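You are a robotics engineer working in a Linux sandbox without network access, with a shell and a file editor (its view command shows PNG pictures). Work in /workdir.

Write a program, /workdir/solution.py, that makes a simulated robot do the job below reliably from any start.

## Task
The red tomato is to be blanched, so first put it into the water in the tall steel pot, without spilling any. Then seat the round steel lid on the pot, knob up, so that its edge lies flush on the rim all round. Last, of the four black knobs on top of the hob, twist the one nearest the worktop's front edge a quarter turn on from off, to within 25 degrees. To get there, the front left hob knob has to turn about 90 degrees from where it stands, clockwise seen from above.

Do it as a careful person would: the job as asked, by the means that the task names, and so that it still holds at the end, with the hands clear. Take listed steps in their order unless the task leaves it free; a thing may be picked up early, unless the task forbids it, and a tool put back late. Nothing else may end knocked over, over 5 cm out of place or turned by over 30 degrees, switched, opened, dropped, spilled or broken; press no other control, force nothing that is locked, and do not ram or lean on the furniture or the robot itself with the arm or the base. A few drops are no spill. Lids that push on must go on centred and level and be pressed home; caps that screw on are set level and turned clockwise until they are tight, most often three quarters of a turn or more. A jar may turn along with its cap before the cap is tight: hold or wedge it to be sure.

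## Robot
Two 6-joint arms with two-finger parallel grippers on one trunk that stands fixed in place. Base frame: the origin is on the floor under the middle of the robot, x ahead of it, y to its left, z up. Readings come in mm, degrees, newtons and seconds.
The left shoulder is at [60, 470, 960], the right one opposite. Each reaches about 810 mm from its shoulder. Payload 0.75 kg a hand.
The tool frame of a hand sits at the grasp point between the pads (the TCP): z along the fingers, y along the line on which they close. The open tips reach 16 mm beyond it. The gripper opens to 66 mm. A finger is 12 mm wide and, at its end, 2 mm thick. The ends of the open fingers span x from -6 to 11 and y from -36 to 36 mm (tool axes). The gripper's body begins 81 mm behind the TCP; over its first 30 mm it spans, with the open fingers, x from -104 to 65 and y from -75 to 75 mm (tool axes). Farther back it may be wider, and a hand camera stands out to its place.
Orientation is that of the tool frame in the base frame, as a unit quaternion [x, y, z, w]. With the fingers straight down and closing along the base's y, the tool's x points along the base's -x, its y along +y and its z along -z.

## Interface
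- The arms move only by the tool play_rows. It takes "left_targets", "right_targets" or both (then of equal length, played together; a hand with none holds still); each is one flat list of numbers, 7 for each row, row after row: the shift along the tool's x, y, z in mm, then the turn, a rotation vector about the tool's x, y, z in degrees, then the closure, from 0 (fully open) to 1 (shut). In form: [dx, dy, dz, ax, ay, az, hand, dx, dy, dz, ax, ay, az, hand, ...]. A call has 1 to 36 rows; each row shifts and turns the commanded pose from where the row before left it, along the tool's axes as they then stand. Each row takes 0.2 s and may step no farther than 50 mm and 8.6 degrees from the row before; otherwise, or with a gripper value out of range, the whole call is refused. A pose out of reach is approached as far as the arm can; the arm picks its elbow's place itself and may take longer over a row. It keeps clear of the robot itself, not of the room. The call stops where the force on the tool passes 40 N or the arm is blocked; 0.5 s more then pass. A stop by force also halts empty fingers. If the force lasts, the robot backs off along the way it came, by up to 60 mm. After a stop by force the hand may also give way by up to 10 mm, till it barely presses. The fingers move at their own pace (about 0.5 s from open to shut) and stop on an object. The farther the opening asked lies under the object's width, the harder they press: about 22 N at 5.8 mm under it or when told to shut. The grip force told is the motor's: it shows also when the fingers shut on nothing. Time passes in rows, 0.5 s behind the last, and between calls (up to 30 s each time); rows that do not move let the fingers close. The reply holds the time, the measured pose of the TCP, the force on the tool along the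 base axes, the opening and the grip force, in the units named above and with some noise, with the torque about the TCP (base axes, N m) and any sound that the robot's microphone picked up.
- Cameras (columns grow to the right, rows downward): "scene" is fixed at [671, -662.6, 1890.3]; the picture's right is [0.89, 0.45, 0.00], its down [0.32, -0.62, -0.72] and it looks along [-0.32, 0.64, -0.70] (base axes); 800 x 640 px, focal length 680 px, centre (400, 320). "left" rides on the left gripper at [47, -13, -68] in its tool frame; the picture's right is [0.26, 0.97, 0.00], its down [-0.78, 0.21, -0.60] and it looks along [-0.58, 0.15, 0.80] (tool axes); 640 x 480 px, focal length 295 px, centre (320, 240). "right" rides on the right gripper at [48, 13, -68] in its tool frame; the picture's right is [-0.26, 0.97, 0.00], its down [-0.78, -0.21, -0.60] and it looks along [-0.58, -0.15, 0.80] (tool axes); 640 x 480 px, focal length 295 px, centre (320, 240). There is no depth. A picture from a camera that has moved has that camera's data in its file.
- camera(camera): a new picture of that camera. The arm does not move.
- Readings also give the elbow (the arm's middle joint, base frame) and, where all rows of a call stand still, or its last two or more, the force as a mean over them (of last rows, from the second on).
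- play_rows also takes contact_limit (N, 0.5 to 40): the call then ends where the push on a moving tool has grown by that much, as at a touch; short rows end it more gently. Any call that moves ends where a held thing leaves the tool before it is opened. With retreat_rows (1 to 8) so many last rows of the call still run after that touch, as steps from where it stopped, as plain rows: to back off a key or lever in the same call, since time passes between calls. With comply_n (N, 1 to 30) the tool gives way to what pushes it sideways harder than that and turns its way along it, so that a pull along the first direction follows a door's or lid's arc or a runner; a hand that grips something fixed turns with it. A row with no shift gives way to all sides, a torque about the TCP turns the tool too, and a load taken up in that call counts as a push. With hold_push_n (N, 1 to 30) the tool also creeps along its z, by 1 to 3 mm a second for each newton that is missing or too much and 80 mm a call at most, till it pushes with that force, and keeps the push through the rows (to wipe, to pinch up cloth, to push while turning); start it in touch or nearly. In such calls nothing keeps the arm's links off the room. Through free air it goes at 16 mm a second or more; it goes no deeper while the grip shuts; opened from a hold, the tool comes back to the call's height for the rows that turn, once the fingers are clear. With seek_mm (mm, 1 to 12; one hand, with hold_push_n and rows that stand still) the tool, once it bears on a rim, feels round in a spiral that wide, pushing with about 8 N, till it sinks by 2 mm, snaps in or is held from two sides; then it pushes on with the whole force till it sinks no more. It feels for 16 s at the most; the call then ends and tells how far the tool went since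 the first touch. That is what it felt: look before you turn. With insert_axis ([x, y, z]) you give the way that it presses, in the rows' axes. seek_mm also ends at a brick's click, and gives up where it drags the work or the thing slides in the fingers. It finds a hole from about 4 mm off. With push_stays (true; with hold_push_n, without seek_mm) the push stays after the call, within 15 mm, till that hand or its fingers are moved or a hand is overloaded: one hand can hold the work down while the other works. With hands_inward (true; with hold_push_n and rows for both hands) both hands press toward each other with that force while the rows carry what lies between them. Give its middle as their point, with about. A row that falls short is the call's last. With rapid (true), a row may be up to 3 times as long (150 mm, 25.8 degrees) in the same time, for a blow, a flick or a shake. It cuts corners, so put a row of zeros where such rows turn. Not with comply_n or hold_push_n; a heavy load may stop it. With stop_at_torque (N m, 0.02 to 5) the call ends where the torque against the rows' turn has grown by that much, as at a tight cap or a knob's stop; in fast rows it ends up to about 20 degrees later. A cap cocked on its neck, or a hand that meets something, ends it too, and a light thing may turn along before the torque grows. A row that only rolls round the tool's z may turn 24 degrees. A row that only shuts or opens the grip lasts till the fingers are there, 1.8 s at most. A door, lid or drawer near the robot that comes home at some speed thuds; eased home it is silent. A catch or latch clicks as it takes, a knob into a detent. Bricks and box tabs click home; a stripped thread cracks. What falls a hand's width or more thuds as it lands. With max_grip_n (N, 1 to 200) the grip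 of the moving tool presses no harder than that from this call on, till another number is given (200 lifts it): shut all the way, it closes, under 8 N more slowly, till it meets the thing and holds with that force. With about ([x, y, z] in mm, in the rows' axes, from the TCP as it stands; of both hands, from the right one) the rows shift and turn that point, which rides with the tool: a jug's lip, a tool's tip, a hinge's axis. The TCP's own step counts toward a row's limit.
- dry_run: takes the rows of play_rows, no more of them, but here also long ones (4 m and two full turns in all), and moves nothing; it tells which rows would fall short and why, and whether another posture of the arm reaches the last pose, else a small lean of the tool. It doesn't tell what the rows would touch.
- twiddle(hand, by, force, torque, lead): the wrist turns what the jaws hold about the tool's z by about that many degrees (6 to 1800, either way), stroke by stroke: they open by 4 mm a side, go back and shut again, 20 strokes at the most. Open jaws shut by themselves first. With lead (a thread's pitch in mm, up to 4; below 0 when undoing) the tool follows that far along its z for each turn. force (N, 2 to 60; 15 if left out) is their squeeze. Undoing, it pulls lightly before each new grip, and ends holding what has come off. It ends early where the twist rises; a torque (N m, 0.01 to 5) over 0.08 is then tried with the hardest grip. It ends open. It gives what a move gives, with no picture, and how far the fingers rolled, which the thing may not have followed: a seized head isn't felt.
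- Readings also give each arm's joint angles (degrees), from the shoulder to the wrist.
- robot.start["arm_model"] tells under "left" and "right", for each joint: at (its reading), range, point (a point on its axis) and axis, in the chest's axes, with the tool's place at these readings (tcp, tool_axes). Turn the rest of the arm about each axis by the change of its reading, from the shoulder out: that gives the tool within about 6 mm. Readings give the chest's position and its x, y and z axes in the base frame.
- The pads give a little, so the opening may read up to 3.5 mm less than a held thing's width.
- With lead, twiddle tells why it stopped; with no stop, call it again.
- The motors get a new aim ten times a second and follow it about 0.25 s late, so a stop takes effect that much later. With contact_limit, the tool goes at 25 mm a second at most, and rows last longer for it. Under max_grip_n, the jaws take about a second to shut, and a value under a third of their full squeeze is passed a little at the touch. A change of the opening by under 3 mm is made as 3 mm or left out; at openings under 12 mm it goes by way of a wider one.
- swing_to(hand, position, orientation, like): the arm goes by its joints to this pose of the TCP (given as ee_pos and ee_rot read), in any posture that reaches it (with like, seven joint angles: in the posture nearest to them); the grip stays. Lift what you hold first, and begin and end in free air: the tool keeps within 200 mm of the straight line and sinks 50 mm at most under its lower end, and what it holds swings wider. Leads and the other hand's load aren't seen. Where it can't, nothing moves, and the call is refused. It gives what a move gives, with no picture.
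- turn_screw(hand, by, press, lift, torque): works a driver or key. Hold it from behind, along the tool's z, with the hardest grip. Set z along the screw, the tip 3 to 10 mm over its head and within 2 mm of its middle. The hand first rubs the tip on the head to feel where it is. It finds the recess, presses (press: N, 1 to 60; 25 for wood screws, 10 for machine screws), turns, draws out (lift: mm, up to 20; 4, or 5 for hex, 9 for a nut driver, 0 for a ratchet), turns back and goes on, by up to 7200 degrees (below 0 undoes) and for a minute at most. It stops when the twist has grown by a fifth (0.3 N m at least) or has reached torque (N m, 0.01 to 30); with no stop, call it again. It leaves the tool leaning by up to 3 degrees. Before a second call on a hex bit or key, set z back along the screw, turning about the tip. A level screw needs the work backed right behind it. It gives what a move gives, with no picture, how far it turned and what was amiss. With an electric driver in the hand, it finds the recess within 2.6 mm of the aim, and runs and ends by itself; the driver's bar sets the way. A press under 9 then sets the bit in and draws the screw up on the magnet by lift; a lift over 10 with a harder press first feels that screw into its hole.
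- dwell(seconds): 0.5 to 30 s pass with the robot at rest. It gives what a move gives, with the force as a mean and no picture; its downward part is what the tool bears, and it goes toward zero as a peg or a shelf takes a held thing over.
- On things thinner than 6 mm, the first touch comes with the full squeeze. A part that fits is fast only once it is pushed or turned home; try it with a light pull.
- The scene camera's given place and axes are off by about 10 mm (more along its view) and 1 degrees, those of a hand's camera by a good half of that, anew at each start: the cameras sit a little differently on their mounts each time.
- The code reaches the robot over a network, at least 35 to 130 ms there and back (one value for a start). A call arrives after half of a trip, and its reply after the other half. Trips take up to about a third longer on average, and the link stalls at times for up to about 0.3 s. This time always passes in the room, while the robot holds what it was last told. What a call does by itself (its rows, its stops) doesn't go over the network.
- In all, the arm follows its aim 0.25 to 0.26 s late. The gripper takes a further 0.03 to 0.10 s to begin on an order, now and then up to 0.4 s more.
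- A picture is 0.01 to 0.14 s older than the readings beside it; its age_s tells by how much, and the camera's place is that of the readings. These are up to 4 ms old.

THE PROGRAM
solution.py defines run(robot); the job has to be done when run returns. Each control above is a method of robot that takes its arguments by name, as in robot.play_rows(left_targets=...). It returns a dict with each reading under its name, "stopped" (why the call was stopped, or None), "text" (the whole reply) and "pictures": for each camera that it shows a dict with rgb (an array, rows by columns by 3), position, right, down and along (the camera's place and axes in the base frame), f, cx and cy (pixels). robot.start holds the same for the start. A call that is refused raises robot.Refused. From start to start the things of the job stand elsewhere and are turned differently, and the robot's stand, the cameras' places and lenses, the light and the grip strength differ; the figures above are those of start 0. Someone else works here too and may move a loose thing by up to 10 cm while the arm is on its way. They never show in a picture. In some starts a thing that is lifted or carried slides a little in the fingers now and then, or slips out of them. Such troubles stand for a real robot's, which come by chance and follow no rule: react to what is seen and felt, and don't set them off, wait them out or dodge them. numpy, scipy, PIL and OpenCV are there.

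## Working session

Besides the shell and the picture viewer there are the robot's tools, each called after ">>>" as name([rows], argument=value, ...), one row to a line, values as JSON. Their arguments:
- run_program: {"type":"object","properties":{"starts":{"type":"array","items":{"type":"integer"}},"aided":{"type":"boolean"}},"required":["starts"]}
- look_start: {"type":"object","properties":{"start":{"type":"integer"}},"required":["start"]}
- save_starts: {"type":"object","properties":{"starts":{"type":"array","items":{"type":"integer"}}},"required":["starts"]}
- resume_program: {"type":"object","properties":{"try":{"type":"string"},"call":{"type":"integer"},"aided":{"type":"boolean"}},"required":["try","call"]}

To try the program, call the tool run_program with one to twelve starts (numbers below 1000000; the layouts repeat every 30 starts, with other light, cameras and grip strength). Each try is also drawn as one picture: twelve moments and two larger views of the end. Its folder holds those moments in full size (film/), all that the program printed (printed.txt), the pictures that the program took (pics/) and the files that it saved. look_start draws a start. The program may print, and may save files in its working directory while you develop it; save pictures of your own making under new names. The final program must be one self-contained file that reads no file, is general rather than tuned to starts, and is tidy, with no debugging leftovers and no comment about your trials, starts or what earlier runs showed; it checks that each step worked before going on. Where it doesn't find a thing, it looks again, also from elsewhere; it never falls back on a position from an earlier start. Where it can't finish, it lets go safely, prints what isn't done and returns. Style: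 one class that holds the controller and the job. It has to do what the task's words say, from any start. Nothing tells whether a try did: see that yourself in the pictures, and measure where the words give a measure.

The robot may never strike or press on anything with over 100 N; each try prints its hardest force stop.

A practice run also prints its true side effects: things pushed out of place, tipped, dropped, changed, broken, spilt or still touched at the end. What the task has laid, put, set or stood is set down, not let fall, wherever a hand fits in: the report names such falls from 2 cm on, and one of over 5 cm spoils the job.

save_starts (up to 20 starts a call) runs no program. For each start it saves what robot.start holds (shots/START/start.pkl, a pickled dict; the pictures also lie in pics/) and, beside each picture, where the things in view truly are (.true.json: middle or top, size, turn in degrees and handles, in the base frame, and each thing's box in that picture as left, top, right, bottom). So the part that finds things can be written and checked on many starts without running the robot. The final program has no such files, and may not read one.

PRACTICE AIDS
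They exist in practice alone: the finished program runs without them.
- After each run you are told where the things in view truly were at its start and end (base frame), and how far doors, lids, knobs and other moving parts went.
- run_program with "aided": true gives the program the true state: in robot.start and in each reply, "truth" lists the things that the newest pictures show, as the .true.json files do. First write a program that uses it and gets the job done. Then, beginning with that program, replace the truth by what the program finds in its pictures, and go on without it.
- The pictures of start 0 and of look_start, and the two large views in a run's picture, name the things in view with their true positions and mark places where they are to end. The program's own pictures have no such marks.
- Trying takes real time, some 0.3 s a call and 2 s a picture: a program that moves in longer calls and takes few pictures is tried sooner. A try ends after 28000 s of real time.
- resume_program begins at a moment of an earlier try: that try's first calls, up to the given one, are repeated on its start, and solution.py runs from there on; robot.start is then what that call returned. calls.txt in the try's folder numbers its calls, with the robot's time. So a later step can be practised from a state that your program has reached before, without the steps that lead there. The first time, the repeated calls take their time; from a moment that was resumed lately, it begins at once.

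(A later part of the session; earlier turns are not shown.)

```bash
cd /workdir && cat src/00_head.py src/10_init.py src/20_kin.py src/25_move.py
```

```text
"""Blanch the tomato: put it into the pot, seat the lid, turn the front hob knob on.

Lengths are in mm and angles in degrees; a pose is a 4x4 matrix in the base frame.
One Kalman filter holds the places of hob, pot and lid together with the errors of the
robot's joint readings and camera mounts. It is fed by fitting known outlines
(fingertips, hob rings, pot rim, lid edge) to the pictures. Moves are planned in true
joint angles against a model of the pot, and are played with the joints' friction
made up for.
"""
from types import SimpleNamespace

import cv2
import numpy as np
from numpy.linalg import inv, norm
from scipy.ndimage import map_coordinates
from scipy.spatial.transform import Rotation

HANDS = ("left", "right")
OTHER = dict(zip(HANDS, HANDS[::-1]))
CARRIER, WATCHER = HANDS  # the pot stands on the left arm's side
JOINTS = [0, 1, 3, 4, 5, 6]  # the six readings that belong to real joints
UP = np.array([0.0, 0.0, 1.0])

# Sizes of the things. Each thing's frame lies on its upright axis: the hob's on the
# glass under its front knob, the pot's in its rim, the lid's in its edge.
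HOB_Z = 936.0
HOB_RINGS = [(65.4, 170.0, 74.3), (310.0, 170.0, 94.3), (75.0, 420.0, 94.3), (319.7, 420.0, 74.3)]
HOB_DOTS = np.array([(-3.3, 43.8, 0), (66.6, 44.0, 0)])  # printed beside the first two knobs
POINTER = np.linspace((7, 0, 21), (14, 0, 21), 8)  # the white bar on the knob, when it is off
RIM_Z, RIM_RADIUS = 1127.0, 122.0
LID_Z, LID_RADIUS = 941.0, 122.4
SEATED_Z = RIM_Z + 4.0  # of the lid's edge on the rim
LID_KNOB = np.array([0.0, 0.0, 43.0])
LID_SLOPE = 25.0  # of its dome, at the edge
TOMATO_WIDTH, LID_KNOB_WIDTH, KNOB_WIDTH = 57.0, 37.0, 30.0  # as the jaws read them
TOMATO_Z, TOMATO_RADIUS = 956.0, 31.0
RELEASE_Z = 972.0  # the tomato's middle just above the pot's floor
KNOB_GRIP_HEIGHT = 22.0  # of the tool point over the hob
LOW_THINGS_Z = 990.0  # all that stands about, but for the pot, is lower than this
# Faces of the back wall and of the microwave in the hob's frame, as (x, y, offset) of their outward normals.
BACK_WALL = (-1.0, 0.0, -470.0)
MICROWAVE = np.array([(-0.735, -0.678, -760.0), (0.6, -0.8, -635.0)])

# Straight edges of a fingertip as its hand's camera sees them; y counts from the pad.
FINGER_EDGES = np.array([[(14.1, 15.1, -14.0), (7.8, 2.1, 16.0)],
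                         [(6.8, 0.2, 16.0), (-0.7, 0.1, 16.0)],
                         [(-1.7, 0.0, 16.0), (-15.8, 4.0, -24.0)]])
# Balls (x, y, z, radius) that cover forearm, wrist and hand, by link; each has a twin at -y.
BALLS = {2: [(0, 12, z, 28) for z in (0, 40, 80, 120, 160, 190)],
         3: [(0, 15, z, 25) for z in (-80, -55, -30, 0)],
         4: [(0, 15, 25, 26), (0, 15, 50, 26), (-38, 4, 52, 26)],
         5: [(2, 35, 10, 8), (1, 41, -10, 15), (0, 46, -35, 24), (0, 50, -62, 25), (14, 64, -90, 15),
             (-14, 64, -90, 15), (18, 30, -92, 20), (-18, 30, -92, 20), (54, 6, -92, 17), (47, 13, -72, 14),
             (-60, 4, -92, 19), (-95, 12, -113, 23), (-72, 12, -122, 22), (0, 6, -118, 33)]}
BALLS = {link: np.vstack([balls, np.multiply(balls, (1, -1, 1, 1))]) for link, balls in BALLS.items()}
# The joints' working range: short of their stops, and of a straight elbow.
LOWEST, HIGHEST = np.array([-120, -85, 28, -120, -60, -160]), np.array([120, 64, 160, 120, 120, 160])

# Friction and sag hold each joint off its command, the shoulder the more the farther the wrist is out.
LAG = np.array([(-0.08, 0.35, -0.6, -0.12, -0.35, -0.12), (0.08, 0.7, -0.25, 0.12, 0.0, 0.12)])  # falling, rising
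SHOULDER_LAG_PER_MM = np.array([-0.0062, -0.0023])
LID_SAG = 0.05  # degrees that a joint gives under the lid, for each mm that a degree of it lifts the tool
DEAD_STEP = np.array([0.03, 0.08, 0.08, 0.1, 0.1, 0.2])  # smaller changes aren't worth a move
READING_STIFFNESS = 6.0  # weight of the joint readings against the reading of the tool's pose

# Where each part lies in the filter's state.
PARTS = ["left joints", "left mount", "left slack", "right joints", "right mount", "right slack",
         "scene mount", "hob", "pot", "lid", "tomato"]
STATE = {name: slice(6 * i, 6 * i + 6) for i, name in enumerate(PARTS)}
SLACK = np.array([0.7, 0.7, 0.7, 0.17, 0.17, 0.17])  # what the arm model doesn't explain


def rigid(shift=(0, 0, 0), turn=(0, 0, 0)):
    pose = np.eye(4)
    pose[:3, :3] = cv2.Rodrigues(np.radians(np.array(turn, float)))[0]
    pose[:3, 3] = shift
    return pose


def twist(six):
    return rigid(six[:3], six[3:])


def hinge(axis, angle):
    """Turns about the x, y or z axis (0, 1, 2), one for each angle."""
    i, j, angle = (axis + 1) % 3, (axis + 2) % 3, np.radians(angle)
    pose = np.zeros(np.shape(angle) + (4, 4))
    pose[..., axis, axis] = pose[..., 3, 3] = 1
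    pose[..., i, i] = pose[..., j, j] = np.cos(angle)
    pose[..., j, i], pose[..., i, j] = np.sin(angle), -np.sin(angle)
    return pose


def apply(pose, points):
    """Rows of points, moved by a pose or by each of many."""
    return np.asarray(points, float) @ pose[..., :3, :3].swapaxes(-1, -2) + pose[..., None, :3, 3]


def step_between(start, end):
    """The shift and the rotation vector from one pose to another, in the first one's axes."""
    step = inv(start) @ end
    return np.concatenate([step[..., :3, 3], Rotation.from_matrix(step[..., :3, :3]).as_rotvec(degrees=True)], -1)


def bearing(v):
    return np.degrees(np.arctan2(v[..., 1], v[..., 0]))


def unit(v):
    return v / norm(v, axis=-1, keepdims=True)


def circle(radius, count, centre=(0, 0, 0)):
    """Points on a level circle and the directions along it."""
    a = np.linspace(0, 2 * np.pi, count, endpoint=False)
    out = np.stack([np.cos(a), np.sin(a), 0 * a], 1)
    return centre + radius * out, np.cross(UP, out)


class GiveUp(Exception):
    """The job can't be carried on."""


class Cook:
    """The controller and the job."""

    def __init__(self, robot):
        self.robot = robot
        self.read = dict(robot.start)
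        self.rng = np.random.default_rng(0)
        self.arm = {hand: self.arm_geometry(hand) for hand in HANDS}
        self.mount = {hand: inv(self.read_pose(hand)) @ self.given_pose(robot.start["pictures"][hand])
                      for hand in HANDS}
        self.joints = {hand: self.read_joints(hand) for hand in HANDS}
        self.command = dict(self.joints)
        self.closure = dict.fromkeys(HANDS, 0.0)
        self.weight = dict.fromkeys(HANDS, 0.0)  # what each hand bears, in lids
        self.extra_lag = {hand: np.zeros((2, 6)) for hand in HANDS}
        self.x = np.zeros(6 * len(PARTS))
        self.P = np.zeros((len(self.x), len(self.x)))
        for hand in HANDS:
            self.reset(hand + " joints", 0, [1.3, 1.0, 1.2, 3.5, 2.0, 2.2])
            self.reset(hand + " mount", 0, [3.5, 3.5, 7.0, 0.45, 0.45, 0.45])
            self.reset(hand + " slack", 0, SLACK)
        self.reset("scene mount", 0, [8.0, 8.0, 18.0, 0.8, 0.8, 0.8])
        self.slack_at = dict(self.joints)
        self.known = set()
        self.held = None  # the lid's pose in the tool's frame, while it is in the hand
        self.picked_at = None
        self.load = {hand: np.zeros((0, 4)) for hand in HANDS}  # balls round what a hand holds
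        for thing in ("hob", "pot", "lid", "tomato"):
            self.forget(thing)

    # ------------------------------------------------------------ kinematics

    def arm_geometry(self, hand):
        """Link lengths, and the signs that make the readings of both arms count alike."""
        model = self.read["arm_model"][hand]
        points, axes, at = (np.array(model[key])[JOINTS] for key in ("point", "axis", "at"))
        upper, fore, palm = points[2] - points[1], points[4] - points[2], model["tcp"] - points[4]
        bend = np.degrees(np.arccos(unit(upper) @ unit(fore))) - at[2]
        return SimpleNamespace(
            shoulder=points[1] + self.read["chest position"], lengths=[0, 0, norm(upper), norm(fore), 0, norm(palm)],
            sense=np.sign([axes[0] @ UP, 1, 1, axes[3] @ fore, 1, axes[5] @ palm]),
            bend=np.array([0, -bend, bend, 0, 0, 0]), limits=np.array(model["range"])[JOINTS])

    def links(self, hand, joints):
        """The frames of the six links, z along each; the last one is the tool's."""
        arm = self.arm[hand]
        frames = [rigid(arm.shoulder)]
        for axis, length, angle in zip((2, 1, 1, 2, 1, 2), arm.lengths, np.moveaxis(joints + arm.bend, -1, 0)):
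            step = hinge(axis, angle)
            step[..., 2, 3] = length
            frames.append(frames[-1] @ step)
        return frames[1:]

    def forward(self, hand, joints):
        return self.links(hand, joints)[-1]

    def solve(self, hand, pose):
        """Joint angles for poses, elbow up. Out of reach, the elbow comes out straight."""
        arm = self.arm[hand]
        upper, fore, palm = np.array(arm.lengths)[[2, 3, 5]]
        wrist = pose[..., :3, 3] - palm * pose[..., :3, 2] - arm.shoulder
        elbow = np.arccos(np.clip((np.sum(wrist ** 2, -1) - upper ** 2 - fore ** 2) / (2 * upper * fore), -1, 1))
        lean = (np.arctan2(norm(wrist[..., :2], axis=-1), wrist[..., 2])
                - np.arctan2(fore * np.sin(elbow), upper + fore * np.cos(elbow)))
        waist, lean, elbow = bearing(wrist), np.degrees(lean), np.degrees(elbow)
        rest = hinge(1, -lean - elbow) @ hinge(2, -waist) @ pose
        roll = np.degrees(np.arctan2(rest[..., 1, 2] * np.sign(rest[..., 0, 2]), np.abs(rest[..., 0, 2]) + 1e-6))
        rest = hinge(2, -roll) @ rest
        pitch = np.degrees(np.arctan2(rest[..., 0, 2], rest[..., 2, 2]))
        spin = np.degrees(np.arctan2(rest[..., 1, 0], rest[..., 1, 1]))
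        return np.stack([waist, lean, elbow, roll, pitch, spin], -1) - arm.bend

    def refine(self, hand, joints, pose, stiffness=0.02):
        """Joint angles next to these that give this pose; stiffness holds them to where they are."""
        weight, change = np.array([1, 1, 1, 2, 2, 2]), np.zeros(6)
        for _ in range(2):
            here = self.forward(hand, joints + change)
            slope = 100 * weight * step_between(here, self.forward(hand, joints + change + 0.01 * np.eye(6)))
            change += np.linalg.solve(slope @ slope.T + stiffness * np.eye(6),
                                      slope @ (weight * step_between(here, pose)) - stiffness * change)
        return joints + change

    def stance(self, hand, position, tilt, swing=0.0, roll=0.0):
        """Tool poses that lean by tilt from straight down, swing degrees off the line from the shoulder."""
        heading = bearing(position - self.arm[hand].shoulder) + swing
        pose = hinge(2, heading) @ hinge(1, 180.0 - tilt) @ hinge(2, roll)
        pose[..., :3, 3] = position
        return pose

    def read_pose(self, hand):
        return rigid(self.read[hand + "_ee_pos"],
                     Rotation.from_quat(self.read[hand + "_ee_rot"]).as_rotvec(degrees=True))

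    def read_joints(self, hand):
        joints = np.array(self.read[hand + "_joint angles"])[JOINTS] * self.arm[hand].sense
        return self.refine(hand, joints, self.read_pose(hand), READING_STIFFNESS)

    def note(self, reply):
        self.read.update(reply)
        self.joints = {hand: self.read_joints(hand) for hand in HANDS}

    def true_tool(self, hand, joints, x):
        """The tool's true pose when these joint angles are read."""
        return self.forward(hand, joints + x[STATE[hand + " joints"]]) @ twist(x[STATE[hand + " slack"]])

    def tool(self, hand):
        return self.true_tool(hand, self.joints[hand], self.x)

    def posture(self, hand):
        """The arm's true joint angles."""
        return self.refine(hand, self.joints[hand] + self.x[STATE[hand + " joints"]], self.tool(hand))

    # ---------------------------------------------------------------- moving

    def sag(self, hand, joints):
        """The change of the joints' commands that bears the weight of the lid."""
        return LID_SAG * 100 * (self.forward(hand, joints + 0.01 * np.eye(6)) - self.forward(hand, joints))[:, 2, 3]

    def bear(self, hand, weight):
        """Take up a weight, given in lids, without moving; below zero, press down."""
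        change, self.weight[hand] = weight - self.weight[hand], weight
        if change:
            self.play(hand, [self.command[hand] + change * self.sag(hand, self.joints[hand])] * 2)

    def lag(self, hand, joints, rising):
        """How far each joint's command has to lie from its reading while the angle rises, or falls."""
        reach = norm((self.links(hand, joints)[3][:3, 3] - self.arm[hand].shoulder)[:2])
        lag = LAG + self.extra_lag[hand] + np.outer((1.5, 0.5), self.weight[hand] * self.sag(hand, joints))
        lag[:, 1] += SHOULDER_LAG_PER_MM * reach
        return np.where(rising, lag[1], lag[0])

    def play(self, hand, commands, **options):
        """Play rows that take the commanded joint angles through these; False if the call was stopped."""
        rows, start = [], self.command[hand]
        for end in commands:
            step = step_between(self.forward(hand, start), self.forward(hand, end))
            count = 1 + int(max(norm(step[:3]) / 45, norm(step[3:]) / 8))
            stations = np.linspace(start, end, count + 1)
            poses = self.forward(hand, stations)
            rows += [(joints, [*step, self.closure[hand]])
                     for joints, step in zip(stations[1:], step_between(poses[:-1], poses[1:]))]
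            start = end
        for first in range(0, len(rows), 36):
            batch = rows[first:first + 36]
            flat = [float(value) for _, row in batch for value in row]
            began = self.read["clock"]
            self.note(self.robot.play_rows(**{hand + "_targets": flat}, **options))
            self.command[hand] = batch[-1][0]
            behind = norm((self.forward(hand, self.command[hand]) - self.read_pose(hand))[:3, 3])
            if self.read["stopped"] or self.read["clock"] - began < 0.2 * len(batch) or behind > 60:
                self.command[hand] = self.joints[hand]
                return False
        return True

    def drive(self, hand, path, learn=True, **options):
        """Follow true joint angles, a row for each, with every command led by its joint's lag."""
        anchor, read = self.posture(hand), self.joints[hand]
        error, lag = anchor - read, self.command[hand] - read
        rising, driven, commands = np.zeros(6, bool), np.zeros(6, bool), []
        for joints in path:
            moves = np.abs(joints - anchor) > DEAD_STEP
            rising, driven = np.where(moves, joints > anchor, rising), driven | moves
            anchor = np.where(moves, joints, anchor)
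            lag = np.where(driven, self.lag(hand, joints, rising), lag)
            commands.append(anchor - error + lag)
        done = self.play(hand, commands + commands[-1:], **options)
        if done and learn:
            short = np.where(driven, anchor - error - self.joints[hand], 0)
            extra = self.extra_lag[hand]
            extra[rising.astype(int), range(6)] += 0.5 * np.clip(short, -0.8, 0.8)
            np.clip(extra, -1.5, 1.5, out=extra)
        return done

    def paced(self, hand, path, pace):
        """The path cut into rows of about pace mm, easing in and out."""
        steps = step_between(self.forward(hand, path[:-1]), self.forward(hand, path[1:]))
        way = np.cumsum(np.r_[0, np.maximum(norm(steps[:, :3], axis=1), 4.5 * norm(steps[:, 3:], axis=1)) + 1e-6])
        count = int(way[-1] / pace) + 3
        speed = np.minimum(np.minimum(np.arange(1, count + 1), np.arange(count, 0, -1)), 3)
        marks = way[-1] * np.cumsum(speed) / speed.sum()
        return np.stack([np.interp(marks, way, angles) for angles in path.T], 1)

    def line(self, hand, goal, pace=12.0, **options):
        """Move the tool straight to a pose, or as far that way as it gets with a bent elbow."""
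        path, start = [self.posture(hand)], self.tool(hand)
        step = step_between(start, goal)
        for share in np.linspace(0, 1, 13)[1:]:
            joints = self.refine(hand, path[-1], start @ twist(share * step))
            if len(path) > 1 and joints[2] < min(LOWEST[2] - 3, path[-1][2]):
                break
            path.append(joints)
        return self.drive(hand, self.paced(hand, np.array(path), pace), **options)

    def settle(self, hand, goal, within, axes):
        """Edge up to a pose nearby until the readings agree with it along each of these axes."""
        for _ in range(7):
            if np.all(np.abs((self.tool(hand) - goal)[:3, 3] @ axes) < within):
                break
            if not self.drive(hand, [self.refine(hand, self.posture(hand), goal)]):
                return False
        return True

    def swing(self, hand, pose):
        """Go to a pose in free air by the robot's own means, which also fixes what the command is."""
        joints = self.solve(hand, pose)
        self.note(self.robot.swing_to(
            hand=hand, position=pose[:3, 3].tolist(), orientation=Rotation.from_matrix(pose[:3, :3]).as_quat().tolist(),
            like=np.insert(joints * self.arm[hand].sense, 2, 0).tolist()))
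        self.command[hand] = self.joints[hand] if self.read["stopped"] else joints

    def grip(self, hand, closure, **options):
        self.closure[hand] = closure
        self.play(hand, [self.command[hand]] * 3, **options)
        return self.read[hand + "_opening"]
```

```bash
cd /workdir && cat src/27_plan.py src/30_filter.py
```

```text
    # -------------------------------------------------------------- planning

    def search(self, cost, low, high, count=500, rounds=7):
        """The cheapest parameters within these bounds, by the cross-entropy method."""
        low, high = np.array(low, float), np.array(high, float)
        trials = self.rng.uniform(low, high, (4 * count, len(low)))
        for _ in range(rounds):
            best = trials[np.argsort(cost(trials))[:count // 12]]
            spread = 1.3 * np.cov(best.T).reshape(len(low), -1) + np.diag(1e-5 * (high - low) ** 2)
            trials = np.vstack([best, np.clip(self.rng.multivariate_normal(best.mean(0), spread, count), low, high)])
        return best[0]

    def pot_is_covered(self):
        return self.held is None and self.place("lid")[2] > RIM_Z - 30

    def balls(self, hand, joints, laden=True):
        """Centres and radii of the balls that cover the arm and what it holds."""
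        frames, parts = self.links(hand, joints), [*BALLS.items()] + [(5, self.load[hand])] * laden
        return (np.concatenate([apply(frames[link], balls[:, :3]) for link, balls in parts], -2),
                np.concatenate([balls[:, 3] for _, balls in parts]))

    def room(self, hand, joints, floor=LOW_THINGS_Z, hollow=False):
        """The arm's least distance from pot, walls, other hand and floor; below zero also out of the joints' range."""
        centres, radii = self.balls(hand, joints)
        height, gaps = centres[..., 2], []
        if "pot" in self.known:
            out = norm(centres[..., :2] - self.place("pot")[:2], axis=-1)
            wall = np.maximum(out - RIM_RADIUS, RIM_RADIUS - 9 - out) if hollow else out - RIM_RADIUS
            top = RIM_Z + (np.maximum(55 - 0.35 * out, 10) if self.pot_is_covered() and not hollow else 0)
            for across, over in ((wall, height - top),
                                 (np.abs(out - RIM_RADIUS - 21) - 21, np.abs(height - RIM_Z + 30) - 8)):
                gaps.append(np.hypot(np.maximum(across, 0), np.maximum(over, 0))
                            + np.minimum(np.maximum(across, over), 0))
        else:
            floor = RIM_Z
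        if "hob" in self.known:
            flat = centres[..., :2] - self.place("hob")[:2]
            gaps += [flat @ BACK_WALL[:2] - BACK_WALL[2], np.max(flat @ MICROWAVE[:, :2].T - MICROWAVE[:, 2], -1)]
        other = self.links(OTHER[hand], self.joints[OTHER[hand]])
        for link, back, radius in ((5, 100, 125), (4, 0, 70), (3, 90, 70), (3, 180, 70)):
            gaps.append(norm(centres - apply(other[link], [(0, 0, -back)]), axis=-1) - radius)
        room = np.min(np.min([*gaps, height - floor, 1580 - height], 0) - radii, -1)
        beyond = np.max(np.maximum(LOWEST - joints, joints - HIGHEST), -1)
        return np.where(beyond > 0, np.minimum(room, 0) - 10 - beyond, room)

    def usable(self, hand, poses, **options):
        """The room at each pose, less what the arm falls short of it."""
        joints = self.solve(hand, poses)
        short = norm(self.forward(hand, joints)[..., :3, 3] - poses[..., :3, 3], axis=-1)
        return self.room(hand, joints, **options) - short

    def route(self, hand, goal, level=False):
        """A curve in joint space that gives the pot a wide berth; if level, the tool's tilt is kept on it."""
        start, share = self.posture(hand), np.linspace(0, 1, 25)[:, None]
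        bulges = np.hstack([3 * share * (1 - share) ** 2, 3 * share ** 2 * (1 - share)])
        ways = np.eye(6)[[0, 1, 2, 4]]
        if level:
            ways[:, 4] = 0, -1, -1, 0

        def curve(bends):
            return start + share * (goal - start) + bulges @ bends.reshape(*bends.shape[:-1], 2, 4) @ ways

        def cost(bends):
            lack = np.maximum(wanted - self.room(hand, curve(bends)), 0)
            return np.sum(bends ** 2, -1) / 100 + np.max(lack, -1) + np.mean(lack, -1)

        ends = self.room(hand, np.array([start, goal]))
        wanted = np.minimum(35, np.minimum(ends[0] + 200 * share, ends[1] + 200 * (1 - share)))[:, 0] - 2
        bends = np.zeros(8)
        if cost(bends) > 0:
            bends = self.search(cost, [-45] * 8, [45] * 8, count=150, rounds=9)
        if np.any(self.room(hand, curve(bends)) < np.minimum(wanted - 8, 8)):
            raise GiveUp("found no free way for the %s arm" % hand)
        return curve(bends)

    def travel(self, hand, goal, pace=32.0, level=False):
        """Go to a posture round whatever is in the way. After a stop, see where the pot is before going on."""
        for _ in range(3):
            laden = len(self.load[hand]) > 0
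            if self.drive(hand, self.paced(hand, self.route(hand, goal, level), pace)):
                return
            if laden and self.read[hand + "_opening"] < 10:
                return
            self.spot(self.look("scene"), "pot")
            pace *= 0.7
        raise GiveUp("the %s arm is held up on its way" % hand)

    def viewpoint(self, hand, points, distance, steepness=(35, 90), unlike=()):
        """A posture in which the hand's camera has a clear view of the points, away from earlier ones."""
        view, start = self.view_of(hand, self.robot.start["pictures"][hand]), self.posture(hand)
        free = cv2.erode(self.clear_of(view, self.own_fingers(view)).astype(np.uint8), np.ones((25, 25))) > 0
        middle = np.mean(points, 0)

        def cost(joints):
            camera = self.forward(hand, joints) @ self.mount[hand]
            eye, seen = camera[:, :3, 3], apply(inv(camera), points)
            shown = self.pick(free, self.project(view, seen)) & (seen[..., 2] > 20)
            shown &= ~self.behind_pot(eye[:, None], points)
            slope = np.degrees(np.arcsin(unit(eye - middle)[:, 2]))
            aside = np.degrees(np.arccos(unit(seen.mean(1))[:, 2]))
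            total = (8 * (1 - shown.mean(1)) + np.maximum(aside - 25, 0) / 10
                     + np.abs(norm(eye - middle, axis=1) - distance) / 100
                     + np.abs(slope - np.clip(slope, *steepness)) / 10 + norm(joints - start, axis=1) / 150
                     + np.maximum(45 - self.room(hand, joints), 0) / 4)
            for earlier in unlike:
                total += 4 * np.exp(-norm(eye - earlier, axis=1) / 70)
            return total

        return self.search(cost, (-85, -60, 45, -70, 20, -150), (85, 50, 135, 70, 115, 150))

    def behind_pot(self, eye, points):
        """Whether the pot's wall stands between the eye and each point."""
        if "pot" not in self.known:
            return np.zeros(np.broadcast(eye, points).shape[:-1], bool)
        ray, start = (eye - points)[..., :2], (points - self.place("pot"))[..., :2]
        end = np.clip((RIM_Z - points[..., 2]) / np.maximum((eye - points)[..., 2], 1e-6), 0, 1)
        nearest = np.clip(-np.sum(start * ray, -1) / (np.sum(ray ** 2, -1) + 1e-6), 0, end)
        near, far = (norm(start + share[..., None] * ray, axis=-1) < RIM_RADIUS for share in (nearest, end))
        return np.where(norm(start, axis=-1) < RIM_RADIUS, ~far, near) & (end > 0.02)

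    def tomato_stance(self, hand):
        """Tilt and swing for taking the tomato: as upright as the reach and the pot allow."""
        def cost(trials):
            poses = self.stance(hand, self.place("tomato"), *trials.T)[:, None] @ [rigid((0, 0, -back)) for back in (0, 45, 100)]
            room = self.usable(hand, poses, floor=HOB_Z - 35).min(1)
            return np.abs(trials[:, 0] - 15) / 10 + np.abs(trials[:, 1]) / 25 + np.maximum(30 - room, 0) ** 2 / 60, room

        best = self.search(lambda trials: cost(trials)[0], (0, -100), (58, 100), count=200)
        if cost(best[None])[1][0] < 3:
            raise GiveUp("the tomato lies where the hand can't get at it")
        return best

    def dip(self, hand, top=None):
        """Postures above and deep in the pot, with as much room on the way between as can be had."""
        pot = self.place("pot") * [1, 1, 0]

        def ends(trials):
            deep = self.solve(hand, self.stance(hand, pot + trials[..., :3], *trials[..., 3:6].T))
            above = pot + trials[..., 6:9] if top is None else None
            high = top if above is None else self.solve(hand, self.stance(hand, above, trials[..., 9], 0, trials[..., 5]))
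            return np.broadcast_to(high, deep.shape), deep

        def cost(trials):
            high, deep = ends(trials)
            room = self.room(hand, np.linspace(high, deep, 9), floor=HOB_Z - 30, hollow=True).min(0)
            height = self.forward(hand, deep)[:, 2, 3]
            return (np.maximum(height - RELEASE_Z, 0) / 6 - np.minimum(room, 22) / 5 + np.maximum(9 - room, 0)
                    + np.abs(trials[:, 4:6]).sum(1) / 100), room

        low = [-70, -70, RELEASE_Z, 0, -50, -95, -70, -70, RIM_Z + 50, 0][:6 if top is not None else 10]
        high = [70, 70, 1040, 55, 50, 95, 70, 70, RIM_Z + 60, 70][:len(low)]
        best = self.search(lambda trials: cost(trials)[0], low, high, count=400, rounds=14)
        return (*ends(best), cost(best[None])[1][0])

    def lid_tilt(self, hand):
        """The tool's tilt for the lid: the least that leaves reach to spare above the pot."""
        tilts = np.arange(25.0, 72.0)
        above = self.stance(hand, self.place("pot") + LID_KNOB + 35 * UP, tilts)
        at_lid = self.stance(hand, self.place("lid") + LID_KNOB, tilts)
        fits = np.all(self.usable(hand, np.array([above, at_lid]), floor=HOB_Z, hollow=True) > 0, 0)
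        if not fits.any():
            raise GiveUp("the lid and the pot aren't both within reach")
        return tilts[fits][min(4, fits.sum() // 3)]

    def knob_stance(self, turn):
        """The hand, and its poses through the turn of the knob, as upright as the reach allows."""
        plans = []
        for hand in HANDS:
            def poses(trials, hand=hand):
                first = self.stance(hand, self.knob_centre(), *trials.T)
                turned = hinge(2, -np.linspace(0, turn, 7)) @ first[..., None, :, :]
                turned[..., :3, 3] = self.knob_centre()
                return turned

            def cost(trials, hand=hand):
                path = poses(trials, hand)
                lifted = np.concatenate([path, path[:, [0, -1]] @ rigid((0, 0, -45))], 1)
                room = self.usable(hand, lifted, floor=HOB_Z - 35).min(1)
                jaws = path[:, 3, :3, 1]
                return (trials[:, 0] / 5 + np.abs(trials[:, 1:].sum(1)) / 300 + np.maximum(25 - room, 0)
                        + 8 * np.abs(jaws[:, 0]) + 30 * np.abs(jaws[:, 2]) + (hand == "left"))

            best = self.search(cost, (0, -120, -130), (32, 120, 130), count=200)
            plans.append((cost(best[None])[0], hand, best))
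        cost, hand, best = min(plans, key=lambda plan: plan[0])
        if cost > 35:
            raise GiveUp("the knob is out of reach")
        return hand, best

    def knob_centre(self):
        return self.place("hob") + KNOB_GRIP_HEIGHT * UP

    # ------------------------------------------------------------ the filter

    def pose_of(self, thing, x=None):
        x = self.x if x is None else x
        if thing == "lid" and self.held is not None:
            return self.true_tool(CARRIER, self.joints[CARRIER], x) @ twist(x[STATE[thing]]) @ self.held
        return twist(x[STATE[thing]])

    def place(self, thing):
        return self.pose_of(thing)[:3, 3]

    def reset(self, part, mean, spread):
        """Start one part of the state afresh."""
        at = STATE[part]
        self.x[at] = mean
        self.P[at, :] = 0
        self.P[:, at] = 0
        self.P[at, at] = np.diag(np.square(spread))

    def expect(self, thing, xy, spread):
        """The thing stands level on the worktop or the hob, about here."""
        height, doubt = {"hob": (HOB_Z, 0.3), "pot": (RIM_Z, 0.5), "lid": (LID_Z, 0.5),
                         "tomato": (TOMATO_Z, 0.0)}[thing]
        heading = 1.5 if thing == "hob" else 0.0
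        self.reset(thing, [*xy, height, 0, 0, 0], [*np.broadcast_to(spread, 2), doubt, 0.05, 0.05, heading])

    def forget(self, thing):
        """The thing may be anywhere within reach."""
        self.known.discard(thing)
        self.expect(thing, (480, 150), (130, 330))

    def age_slack(self, hand):
        """What was learnt about the arm's local error fades as the hand moves away."""
        step = step_between(self.forward(hand, self.slack_at[hand]), self.forward(hand, self.joints[hand]))
        keep = np.exp(-norm(step[:3]) / 150 - norm(step[3:]) / 40)
        at = STATE[hand + " slack"]
        self.x[at] *= keep
        self.P[at, :] *= keep
        self.P[:, at] *= keep
        self.P[at, at] += np.diag((1 - keep ** 2) * SLACK ** 2)
        self.slack_at[hand] = self.joints[hand]

    @staticmethod
    def given_pose(picture):
        pose = rigid(picture["position"])
        axes = np.array([picture["right"], picture["down"], picture["along"]]).T
        pose[:3, :3] = Rotation.from_matrix(axes).as_matrix()
        return pose

    def camera_pose(self, view, x=None):
        x, name = self.x if x is None else x, view.camera
        pose = self.true_tool(name, view.joints, x) @ self.mount[name] if name in HANDS else view.given
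        return pose @ twist(x[STATE[name + " mount"]])

    def relative(self, view, thing, x):
        """The thing's pose in the camera's frame."""
        if thing == "fingers":
            return inv(self.mount[view.camera] @ twist(x[STATE[view.camera + " mount"]]))
        return inv(self.camera_pose(view, x)) @ self.pose_of(thing, x)

    def linearise(self, view, thing, x):
        """That pose, and how its place and turn change with the state."""
        pose, slope = self.relative(view, thing, x), np.zeros((6, len(x)))
        movers = (thing, view.camera, CARRIER) if thing == "lid" else (thing, view.camera)
        for name, at in STATE.items():
            if name.startswith(movers):
                for i in range(at.start, at.stop):
                    other = self.relative(view, thing, x + 0.01 * (np.arange(len(x)) == i))
                    spin = other[:3, :3] @ pose[:3, :3].T
                    slope[:, i] = 100 * np.r_[other[:3, 3] - pose[:3, 3], spin[2, 1], spin[0, 2], spin[1, 0]]
        return pose, slope

    def state_for(self, view, thing, pose, move):
        """The likeliest state in which the camera sees the thing shifted and turned so from this pose."""
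        goal, x = rigid(turn=np.degrees(move[3:])) @ pose, self.x
        for _ in range(2):
            now, slope = self.linearise(view, thing, x)
            miss = np.r_[pose[:3, 3] + move[:3] - now[:3, 3], cv2.Rodrigues(goal[:3, :3] @ now[:3, :3].T)[0][:, 0]]
            x = self.x + self.P @ slope.T @ np.linalg.solve(slope @ self.P @ slope.T, miss + slope @ (x - self.x))
        return x

    def weigh(self, view, thing, x, points, pixels, normals, noise, scale):
        """One robust Gauss-Newton step for model points seen at these pixels, measured along the normals."""
        pose, slope = self.linearise(view, thing, x)
        seen = apply(pose, points)
        miss = np.sum((pixels - self.project(view, seen)) * normals, 1)
        pull = np.c_[normals, -np.sum(normals * seen[:, :2], 1) / seen[:, 2]] * view.f / seen[:, 2:]
        H = np.c_[pull, np.cross(seen - pose[:3, 3], pull)] @ slope
        innovation, left = miss + H @ (x - self.x), miss
        for _ in range(4):
            variance = (noise * (1 + (left / scale) ** 2)) ** 2
            gain = np.linalg.solve(H @ self.P @ H.T + np.diag(variance), H @ self.P).T
            left = innovation - H @ gain @ innovation
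        P = self.P - gain @ H @ self.P
        change = slope @ gain @ innovation
        surprise = np.sqrt(change @ np.linalg.solve(slope @ self.P @ slope.T, change))
        return SimpleNamespace(x=self.x + gain @ innovation, P=(P + P.T) / 2, miss=left, surprise=surprise)
```

```bash
cd /workdir && cat src/40_vision.py src/45_find.py
```

```text
    # ---------------------------------------------------------------- seeing

    def view_of(self, camera, picture):
        rgb = picture["rgb"].astype(np.float32)
        red, green, blue = cv2.GaussianBlur(rgb, (0, 0), 0.8).transpose(2, 0, 1)
        view = SimpleNamespace(
            camera=camera, rgb=rgb, given=self.given_pose(picture), f=picture["f"],
            centre=np.array([picture["cx"], picture["cy"]]) - 0.5, size=np.array(rgb.shape[1::-1]),
            grey=cv2.GaussianBlur(np.sqrt(rgb.mean(2) + 10), (0, 0), 0.8), nearness=None,
            redness=red - 2 * np.maximum(green, blue))
        if camera in HANDS:
            view.joints = self.refine(camera, self.joints[camera], view.given @ inv(self.mount[camera]),
                                      READING_STIFFNESS)
            view.opening = self.read[camera + "_opening"]
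        return view

    def look(self, camera):
        view = self.view_of(camera, self.robot.camera(camera=camera)["pictures"][camera])
        if camera in HANDS:
            self.joints[camera] = view.joints
        for hand in HANDS:
            self.age_slack(hand)
        return view

    @staticmethod
    def project(view, seen):
        return view.f * seen[..., :2] / np.maximum(seen[..., 2:], 1.0) + view.centre

    def pixels(self, view, points):
        return self.project(view, apply(inv(self.camera_pose(view)), points))

    def rays(self, view, pixels):
        pose = self.camera_pose(view)
        flat = (np.atleast_2d(pixels) - view.centre) / view.f
        return pose[:3, 3], unit(np.c_[flat, np.ones(len(flat))] @ pose[:3, :3].T)

    def on_plane(self, view, pixels, height):
        eye, rays = self.rays(view, pixels)
        return eye + rays * (height - eye[2]) / np.minimum(rays[:, 2:], -1e-3)

    @staticmethod
    def finger_edges(opening):
        """Points on the fingertips' edges, and directions that have the finger on their left in the picture."""
        points, along = [], []
        for side in (1, -1):
            for (a, b), count in zip((FINGER_EDGES + [0, opening / 2, 0]) * [1, side, 1], (14, 6, 14)):
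                points.append(a + np.linspace(0.05, 0.95, count)[:, None] * (b - a))
                along.append(np.tile(side * unit(a - b), (count, 1)))
        return np.vstack(points), np.vstack(along)

    def outline(self, view, thing):
        """Points on the thing's outline in its own frame, and the directions along it."""
        if thing == "fingers":
            return self.finger_edges(view.opening)
        if thing == "hob":
            rings = [circle(radius, 40, (x, y, 0)) for x, y, radius in HOB_RINGS]
            return np.vstack([ring[0] for ring in rings]), np.vstack([ring[1] for ring in rings])
        return circle({"pot": RIM_RADIUS, "lid": LID_RADIUS, "tomato": TOMATO_RADIUS}[thing], 120)

    def own_fingers(self, view):
        """The corners of each finger, in the frame of the camera that rides above them."""
        finger = np.vstack([FINGER_EDGES.reshape(-1, 3), [(-25, 6, -55), (23, 34, -35), (0, 50, -45)]])
        return [apply(self.relative(view, "fingers", self.x), (finger + [0, view.opening / 2, 0]) * [1, side, 1])
                for side in (1, -1)]

    def clear_of(self, view, blinds):
        """The pixels off the picture's border that none of these convex bodies covers."""
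        free = np.pad(np.ones(view.size[::-1] - 6, np.uint8), 3)
        for points in blinds:
            if np.any(points[:, 2] > 5):
                hull = cv2.convexHull(self.project(view, points[points[:, 2] > 5]).round().astype(np.int32))
                cv2.fillConvexPoly(free, hull, 0)
                cv2.polylines(free, [hull], True, 0, 7)
        return free > 0

    def open_area(self, view, thing):
        """The pixels in which nothing that is known hides the thing."""
        if thing == "fingers":
            return self.clear_of(view, [])
        blinds, depth = [], self.relative(view, thing, self.x)[2, 3]
        for hand in HANDS:
            centres, radii = self.balls(hand, self.posture(hand), laden=False)
            blinds += self.own_fingers(view) if hand == view.camera else [
                circle(0.8 * radius, 10, centre)[0]
                for centre, radius in zip(apply(inv(self.camera_pose(view)), centres), radii)
                if 60 < centre[2] < depth + 100]
        pot = self.relative(view, "pot", self.x)
        if thing == "pot" and self.place("lid")[2] > RIM_Z - 30:
            blinds.append(apply(self.relative(view, "lid", self.x), circle(LID_RADIUS, 24)[0]))
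        elif "pot" in self.known and self.place(thing)[2] < RIM_Z - 60 and pot[2, 3] > 60:
            foot = circle(RIM_RADIUS - 6, 24, (0, 0, HOB_Z - RIM_Z))[0]
            blinds.append(apply(pot, np.vstack([circle(RIM_RADIUS, 24)[0], foot])))
        free = self.clear_of(view, blinds)
        return free if thing == "tomato" else free & (cv2.dilate(view.redness, np.ones((9, 9))) < 25)

    @staticmethod
    def pick(image, pixels):
        """The image's values at the nearest pixels; the border stands for all that lies outside."""
        column = np.clip(pixels[..., 0] + 0.5, 0, image.shape[-1] - 1).astype(int)
        row = np.clip(pixels[..., 1] + 0.5, 0, image.shape[-2] - 1).astype(int)
        return image[..., row, column]

    @staticmethod
    def sample(view, pixels):
        return map_coordinates(view.grey, [pixels[..., 1], pixels[..., 0]], order=1, mode="nearest")

    def edge_nearness(self, view):
        """For each of 24 directions, every pixel's distance to an edge that darkens that way."""
        if view.nearness is None:
            smooth = cv2.GaussianBlur(view.grey, (0, 0), 0.7)
            dx, dy = (cv2.Sobel(smooth, cv2.CV_32F, *order) * 12.5 for order in ((1, 0), (0, 1)))
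            low = max(9.0, 2.2 * float(np.median(np.hypot(dx, dy))))
            edges = cv2.Canny(dx.astype(np.int16), dy.astype(np.int16), low, 2 * low, L2gradient=True)
            _, labels, stats, _ = cv2.connectedComponentsWithStats(edges)
            edges = (edges > 0) & (stats[labels, cv2.CC_STAT_AREA] >= 8)
            sector = np.arctan2(-dy, -dx) * 12 / np.pi
            view.nearness = np.array([
                cv2.distanceTransform((~(edges & (np.abs((sector - k + 12) % 24 - 12) < 1.4))).astype(np.uint8),
                                      cv2.DIST_L2, 3) for k in range(24)])
        return view.nearness

    def guesses(self, view, thing, free):
        """The states, out of those the filter allows, that lay the outline best on the picture's edges."""
        pose, slope = self.linearise(view, thing, self.x)
        spread = slope @ self.P @ slope.T
        root = np.linalg.cholesky(spread + 1e-12 * np.eye(6))
        points, along = (part[::2] @ pose[:3, :3].T for part in self.outline(view, thing))
        nearness = self.edge_nearness(view)

        def score(draws, reach):
            out = []
            for chunk in np.array_split(draws, 1 + len(draws) // 4000):
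                moves = chunk @ root.T
                turns = Rotation.from_rotvec(moves[:, 3:]).as_matrix().transpose(0, 2, 1)
                seen = points @ turns + (pose[:3, 3] + moves[:, :3])[:, None]
                pixels = self.project(view, seen)
                step = self.project(view, seen + along @ turns) - pixels
                sector = np.round(np.arctan2(step[..., 0], -step[..., 1]) * 12 / np.pi).astype(int) % 24
                column, row = np.clip(pixels + 0.5, 0, view.size - 1).astype(int).transpose(2, 0, 1)
                fit = np.exp(-0.5 * (nearness[sector, row, column] / reach) ** 2)
                out.append(np.where(free[row, column] & (seen[..., 2] > 20), fit, 0.15).mean(1))
            return np.concatenate(out) - 0.002 * np.sum(draws ** 2, 1)

        width = np.sqrt(np.linalg.eigvalsh(spread[:3, :3])[1:]) * view.f / max(pose[2, 3], 150)
        draws = 1.3 * self.rng.standard_normal((int(np.clip(25 * width.prod(), 3000, 60000)), 6))
        flow = np.array([self.project(view, pose[:3, 3] + points + move[:3] + np.cross(move[3:], points))
                         - self.project(view, pose[:3, 3] + points) for move in 0.01 * root.T]).reshape(6, -1) * 100
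        flow = np.clip(flow, -400, 400)
        stiffness = flow @ flow.T / len(points)
        draws = draws[np.argsort(-score(draws, 6.0))[:40]]
        for reach in (6.0, 4.0, 3.0, 2.0, 1.5, 1.2):
            jitter = np.linalg.cholesky(inv(stiffness / (0.6 * reach) ** 2 + 4 * np.eye(6)))
            trials = draws[:, None] + self.rng.standard_normal((len(draws), 60, 6)) @ jitter.T
            trials[:, 0] = draws
            scores = score(trials.reshape(-1, 6), reach).reshape(len(draws), -1)
            draws = trials[np.arange(len(draws)), scores.argmax(1)][np.argsort(-scores.max(1))]
        best = []
        for draw in draws:
            if len(best) < 3 and all((draw - other) @ stiffness @ (draw - other) > 16 for other in best):
                best.append(draw)
        return [self.state_for(view, thing, pose, root @ draw) for draw in best]

    def trace(self, view, thing, x, free, reach):
        """Find the outline's edge (the hob's rings are lines) within reach of where this state puts it."""
        points, along = self.outline(view, thing)
        pose = self.relative(view, thing, x)
        pixels = self.project(view, apply(pose, points))
        shown = self.pick(free, pixels) & (apply(pose, points)[:, 2] > 20)
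        if thing == "lid":  # from low down, its dome hides the far edge
            normals = unit(points) * np.sin(np.radians(LID_SLOPE)) + UP * np.cos(np.radians(LID_SLOPE))
            shown &= np.sum(normals * unit(inv(pose)[:3, 3] - points), 1) > -0.05
        points, pixels = points[shown], pixels[shown]
        along = unit(self.project(view, apply(pose, points + 0.1 * along[shown])) - pixels)
        normals = np.c_[-along[:, 1], along[:, 0]]
        offsets = np.arange(-reach - 2, reach + 2.1, 0.25)
        grid = (pixels[:, None, None] + offsets[:, None, None] * normals[:, None, None]
                + np.arange(-1.5, 2)[:, None] * along[:, None, None])
        profile = self.sample(view, grid).mean(2)
        if thing == "hob":
            strength = profile[:, 8:-8] - np.maximum(profile[:, :-16], profile[:, 16:])
        else:
            strength = profile[:, 5:-11] - profile[:, 11:-5]
        glare = (thing in ("pot", "lid")) & (profile[:, -8:].min(1) > 11) & (strength.max(1) < 0.5)
        offsets = offsets[8:-8]
        peak = np.zeros(strength.shape, bool)
        peak[:, 1:-1] = (strength[:, 1:-1] >= strength[:, :-2]) & (strength[:, 1:-1] > strength[:, 2:])
        merit = np.where(peak & (strength > 0.18), np.sqrt(np.abs(strength)), 0) * np.exp(-(offsets / reach) ** 2)
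        found = (merit.max(1) > 0) & ~glare
        pixels = pixels + offsets[merit.argmax(1)][:, None] * normals
        return points[found], pixels[found], normals[found], np.sum(~glare)

    def match(self, view, thing):
        """The best fit of the thing's outline to this view, or None if the view doesn't show it."""
        free, best = self.open_area(view, thing), None
        total = len(self.outline(view, thing)[0])
        for x in self.guesses(view, thing, free):
            fit = None
            for reach in (4.0, 3.0, 2.0, 2.0):
                points, pixels, normals, shown = self.trace(view, thing, x, free, reach)
                if len(points) < 15:
                    fit = None
                    break
                fit = self.weigh(view, thing, x, points, pixels, normals, 0.9, reach / 3)
                x = fit.x
            if fit:
                hits = np.sum(np.abs(fit.miss) < 0.7)
                fit.cover, fit.share, fit.traced = hits / total, hits / shown, (points, pixels, normals)
                if fit.surprise < 6 and (not best or fit.cover > best.cover):
                    best = fit
        return best


    def spot(self, view, thing):
        """Fit the thing to this view and keep the result. Pot and lid are also sought round their last place."""
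        if thing == "tomato":
            found = self.red_ball(view)
            if found is None or self.in_pot(found):
                return False
            self.expect(thing, found[:2], 0)
            self.known.add(thing)
            return True
        fit = self.match(view, thing)
        if not (fit and fit.cover > 0.2 and fit.share > 0.6):
            standing = thing == "pot" or thing == "lid" and self.place(thing)[2] < LOW_THINGS_Z and self.held is None
            if not (standing and thing in self.known):
                return False
            before = self.x.copy(), self.P.copy()
            self.expect(thing, self.place(thing)[:2], 50)
            fit = self.match(view, thing)
            self.x, self.P = before
            if not (fit and fit.cover > 0.3 and fit.share > 0.7):
                return False
        self.x, self.P = fit.x, fit.P
        self.known.add(thing)
        if thing == "hob" and view.camera in HANDS:
            self.spot_dots(view)
        return True

    def spot_dots(self, view):
        """Sharpen the hob's place with the white dots beside its knobs."""
        dots, free = apply(self.pose_of("hob"), HOB_DOTS), self.open_area(view, "hob")
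        for model, dot, pixel in zip(HOB_DOTS, dots, self.pixels(view, dots)):
            scale = view.f / norm(dot - self.camera_pose(view)[:3, 3])
            window = pixel + np.moveaxis(np.mgrid[-9:9.1:0.5, -9:9.1:0.5], 0, -1) * scale
            grey = self.sample(view, window)
            white = grey > (np.median(grey) + grey.max()) / 2
            if self.pick(free, window).all() and np.ptp(grey) > 4 and np.ptp(window[white], axis=0).max() < 8 * scale:
                fit = self.weigh(view, "hob", self.x, [model] * 2, window[white].mean(0), np.eye(2), 0.5, 3.0)
                self.x, self.P = fit.x, fit.P

    def knob_angle(self, view):
        """How far the front knob's pointer stands clockwise from off, or None if the view doesn't show it."""
        angles = np.arange(-90.0, 270.0, 3.0)
        strips = np.vstack([POINTER + (0, side, 0) for side in (0, -4.5, 4.5)])
        pixels = self.pixels(view, apply(self.pose_of("hob") @ hinge(2, -angles), strips))
        grey = self.sample(view, pixels).reshape(len(angles), 3, -1).mean(2)
        contrast = grey[:, 0] - grey[:, 1:].max(1)
        best = angles[contrast.argmax()]
        elsewhere = contrast[np.abs((angles - best + 180) % 360 - 180) > 30].max()
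        clear = self.pick(self.open_area(view, "hob"), pixels).all() and contrast.max() > max(2.5, 1.5 * elsewhere)
        return best if clear and -20 < best < 185 else None

    def red_ball(self, view):
        """The middle of the reddest round patch that has the tomato's size if it lies on the worktop, or None."""
        free = self.open_area(view, "tomato")
        red, best, most = (view.redness > 12).astype(np.uint8), None, 45
        for contour in cv2.findContours(red, cv2.RETR_EXTERNAL, cv2.CHAIN_APPROX_NONE)[0]:
            edge = contour[self.pick(free, contour)]
            if len(edge) < 25:
                continue
            eye, rays = self.rays(view, edge)
            bulge = np.zeros(len(rays))
            for dent in (1.0, 0.03, 0.06, 0.08, 0.1):  # what hides the tomato only bites into its outline
                cone = np.linalg.lstsq(rays[bulge > -dent], np.ones(np.sum(bulge > -dent)), rcond=None)[0]
                half = np.arccos(min(1 / norm(cone), 0.99999))
                bulge = np.arccos(np.minimum(rays @ unit(cone), 1)) / half - 1
            distance = (TOMATO_Z - eye[2]) / min(unit(cone)[2], -1e-3)
            inside = cv2.drawContours(np.zeros_like(red), [contour], 0, 1, cv2.FILLED) > 0
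            redness = np.percentile(view.redness[inside], 75)
            if (np.mean(np.abs(bulge) < 0.12) > 0.6 and 0.8 < distance * np.sin(half) / TOMATO_RADIUS < 1.25
                    and redness > most):
                best, most = eye + distance * unit(cone), redness
        return best

    def red_in_water(self, view):
        """Whether a patch of the tomato's size shows on the pot's floor, redder than the water round it."""
        x, y = np.mgrid[-100:101:3, -100:101:3]
        floor = apply(self.pose_of("pot"), np.stack([x, y, 0 * x + RELEASE_Z - RIM_Z], -1))
        pixels = self.pixels(view, floor)
        shown = ((np.hypot(x, y) < 100) & ~self.behind_pot(self.camera_pose(view)[:3, 3], floor)
                 & self.pick(self.clear_of(view, self.own_fingers(view)), pixels))
        colour = cv2.GaussianBlur(self.pick(view.rgb.transpose(2, 0, 1), pixels).transpose(1, 2, 0).copy(), (0, 0), 1)
        hue = (colour[..., 0] - colour[..., 1]) / (colour[..., 0] + 10)
        if shown.sum() < 300:
            return False
        red = shown & (hue > np.percentile(hue[shown], 35) + 0.09)
        sizes = cv2.connectedComponentsWithStats(red.astype(np.uint8))[2][1:, cv2.CC_STAT_AREA]
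        return 9 * sizes.max(initial=0) > 0.4 * np.pi * TOMATO_RADIUS ** 2

    def in_pot(self, point):
        return "pot" in self.known and norm((point - self.place("pot"))[:2]) < RIM_RADIUS

    def find(self, hand, thing, distance=260.0, eyes=None):
        """Look at the thing with the hand's camera: where it was, from several sides, then all along the worktop."""
        points = self.outline(None, thing)[0][::8]
        if thing == "hob":
            points = np.vstack([points[:10], HOB_DOTS, circle(20, 6)[0]])
        eyes = [] if eyes is None else eyes
        for farther in (0, 40, 100) if thing in self.known else ():
            self.travel(hand, self.viewpoint(hand, apply(self.pose_of(thing), points), distance + farther,
                                             (45, 90), eyes))
            view = self.look(hand)
            eyes.append(self.camera_pose(view)[:3, 3])
            if self.spot(view, thing):
                return view
            self.spot(self.look("scene"), thing)
        last = self.place(thing)
        self.forget(thing)
        for y in sorted(range(-250, 800, 200), key=lambda y: abs(y - last[1])):
            self.expect(thing, (470, y), 110)
            self.travel(hand, self.viewpoint(hand, apply(self.pose_of(thing), points), 380))
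            view = self.look(hand)
            if self.spot(view, thing):
                return view
        raise GiveUp("can't find the " + thing)
```

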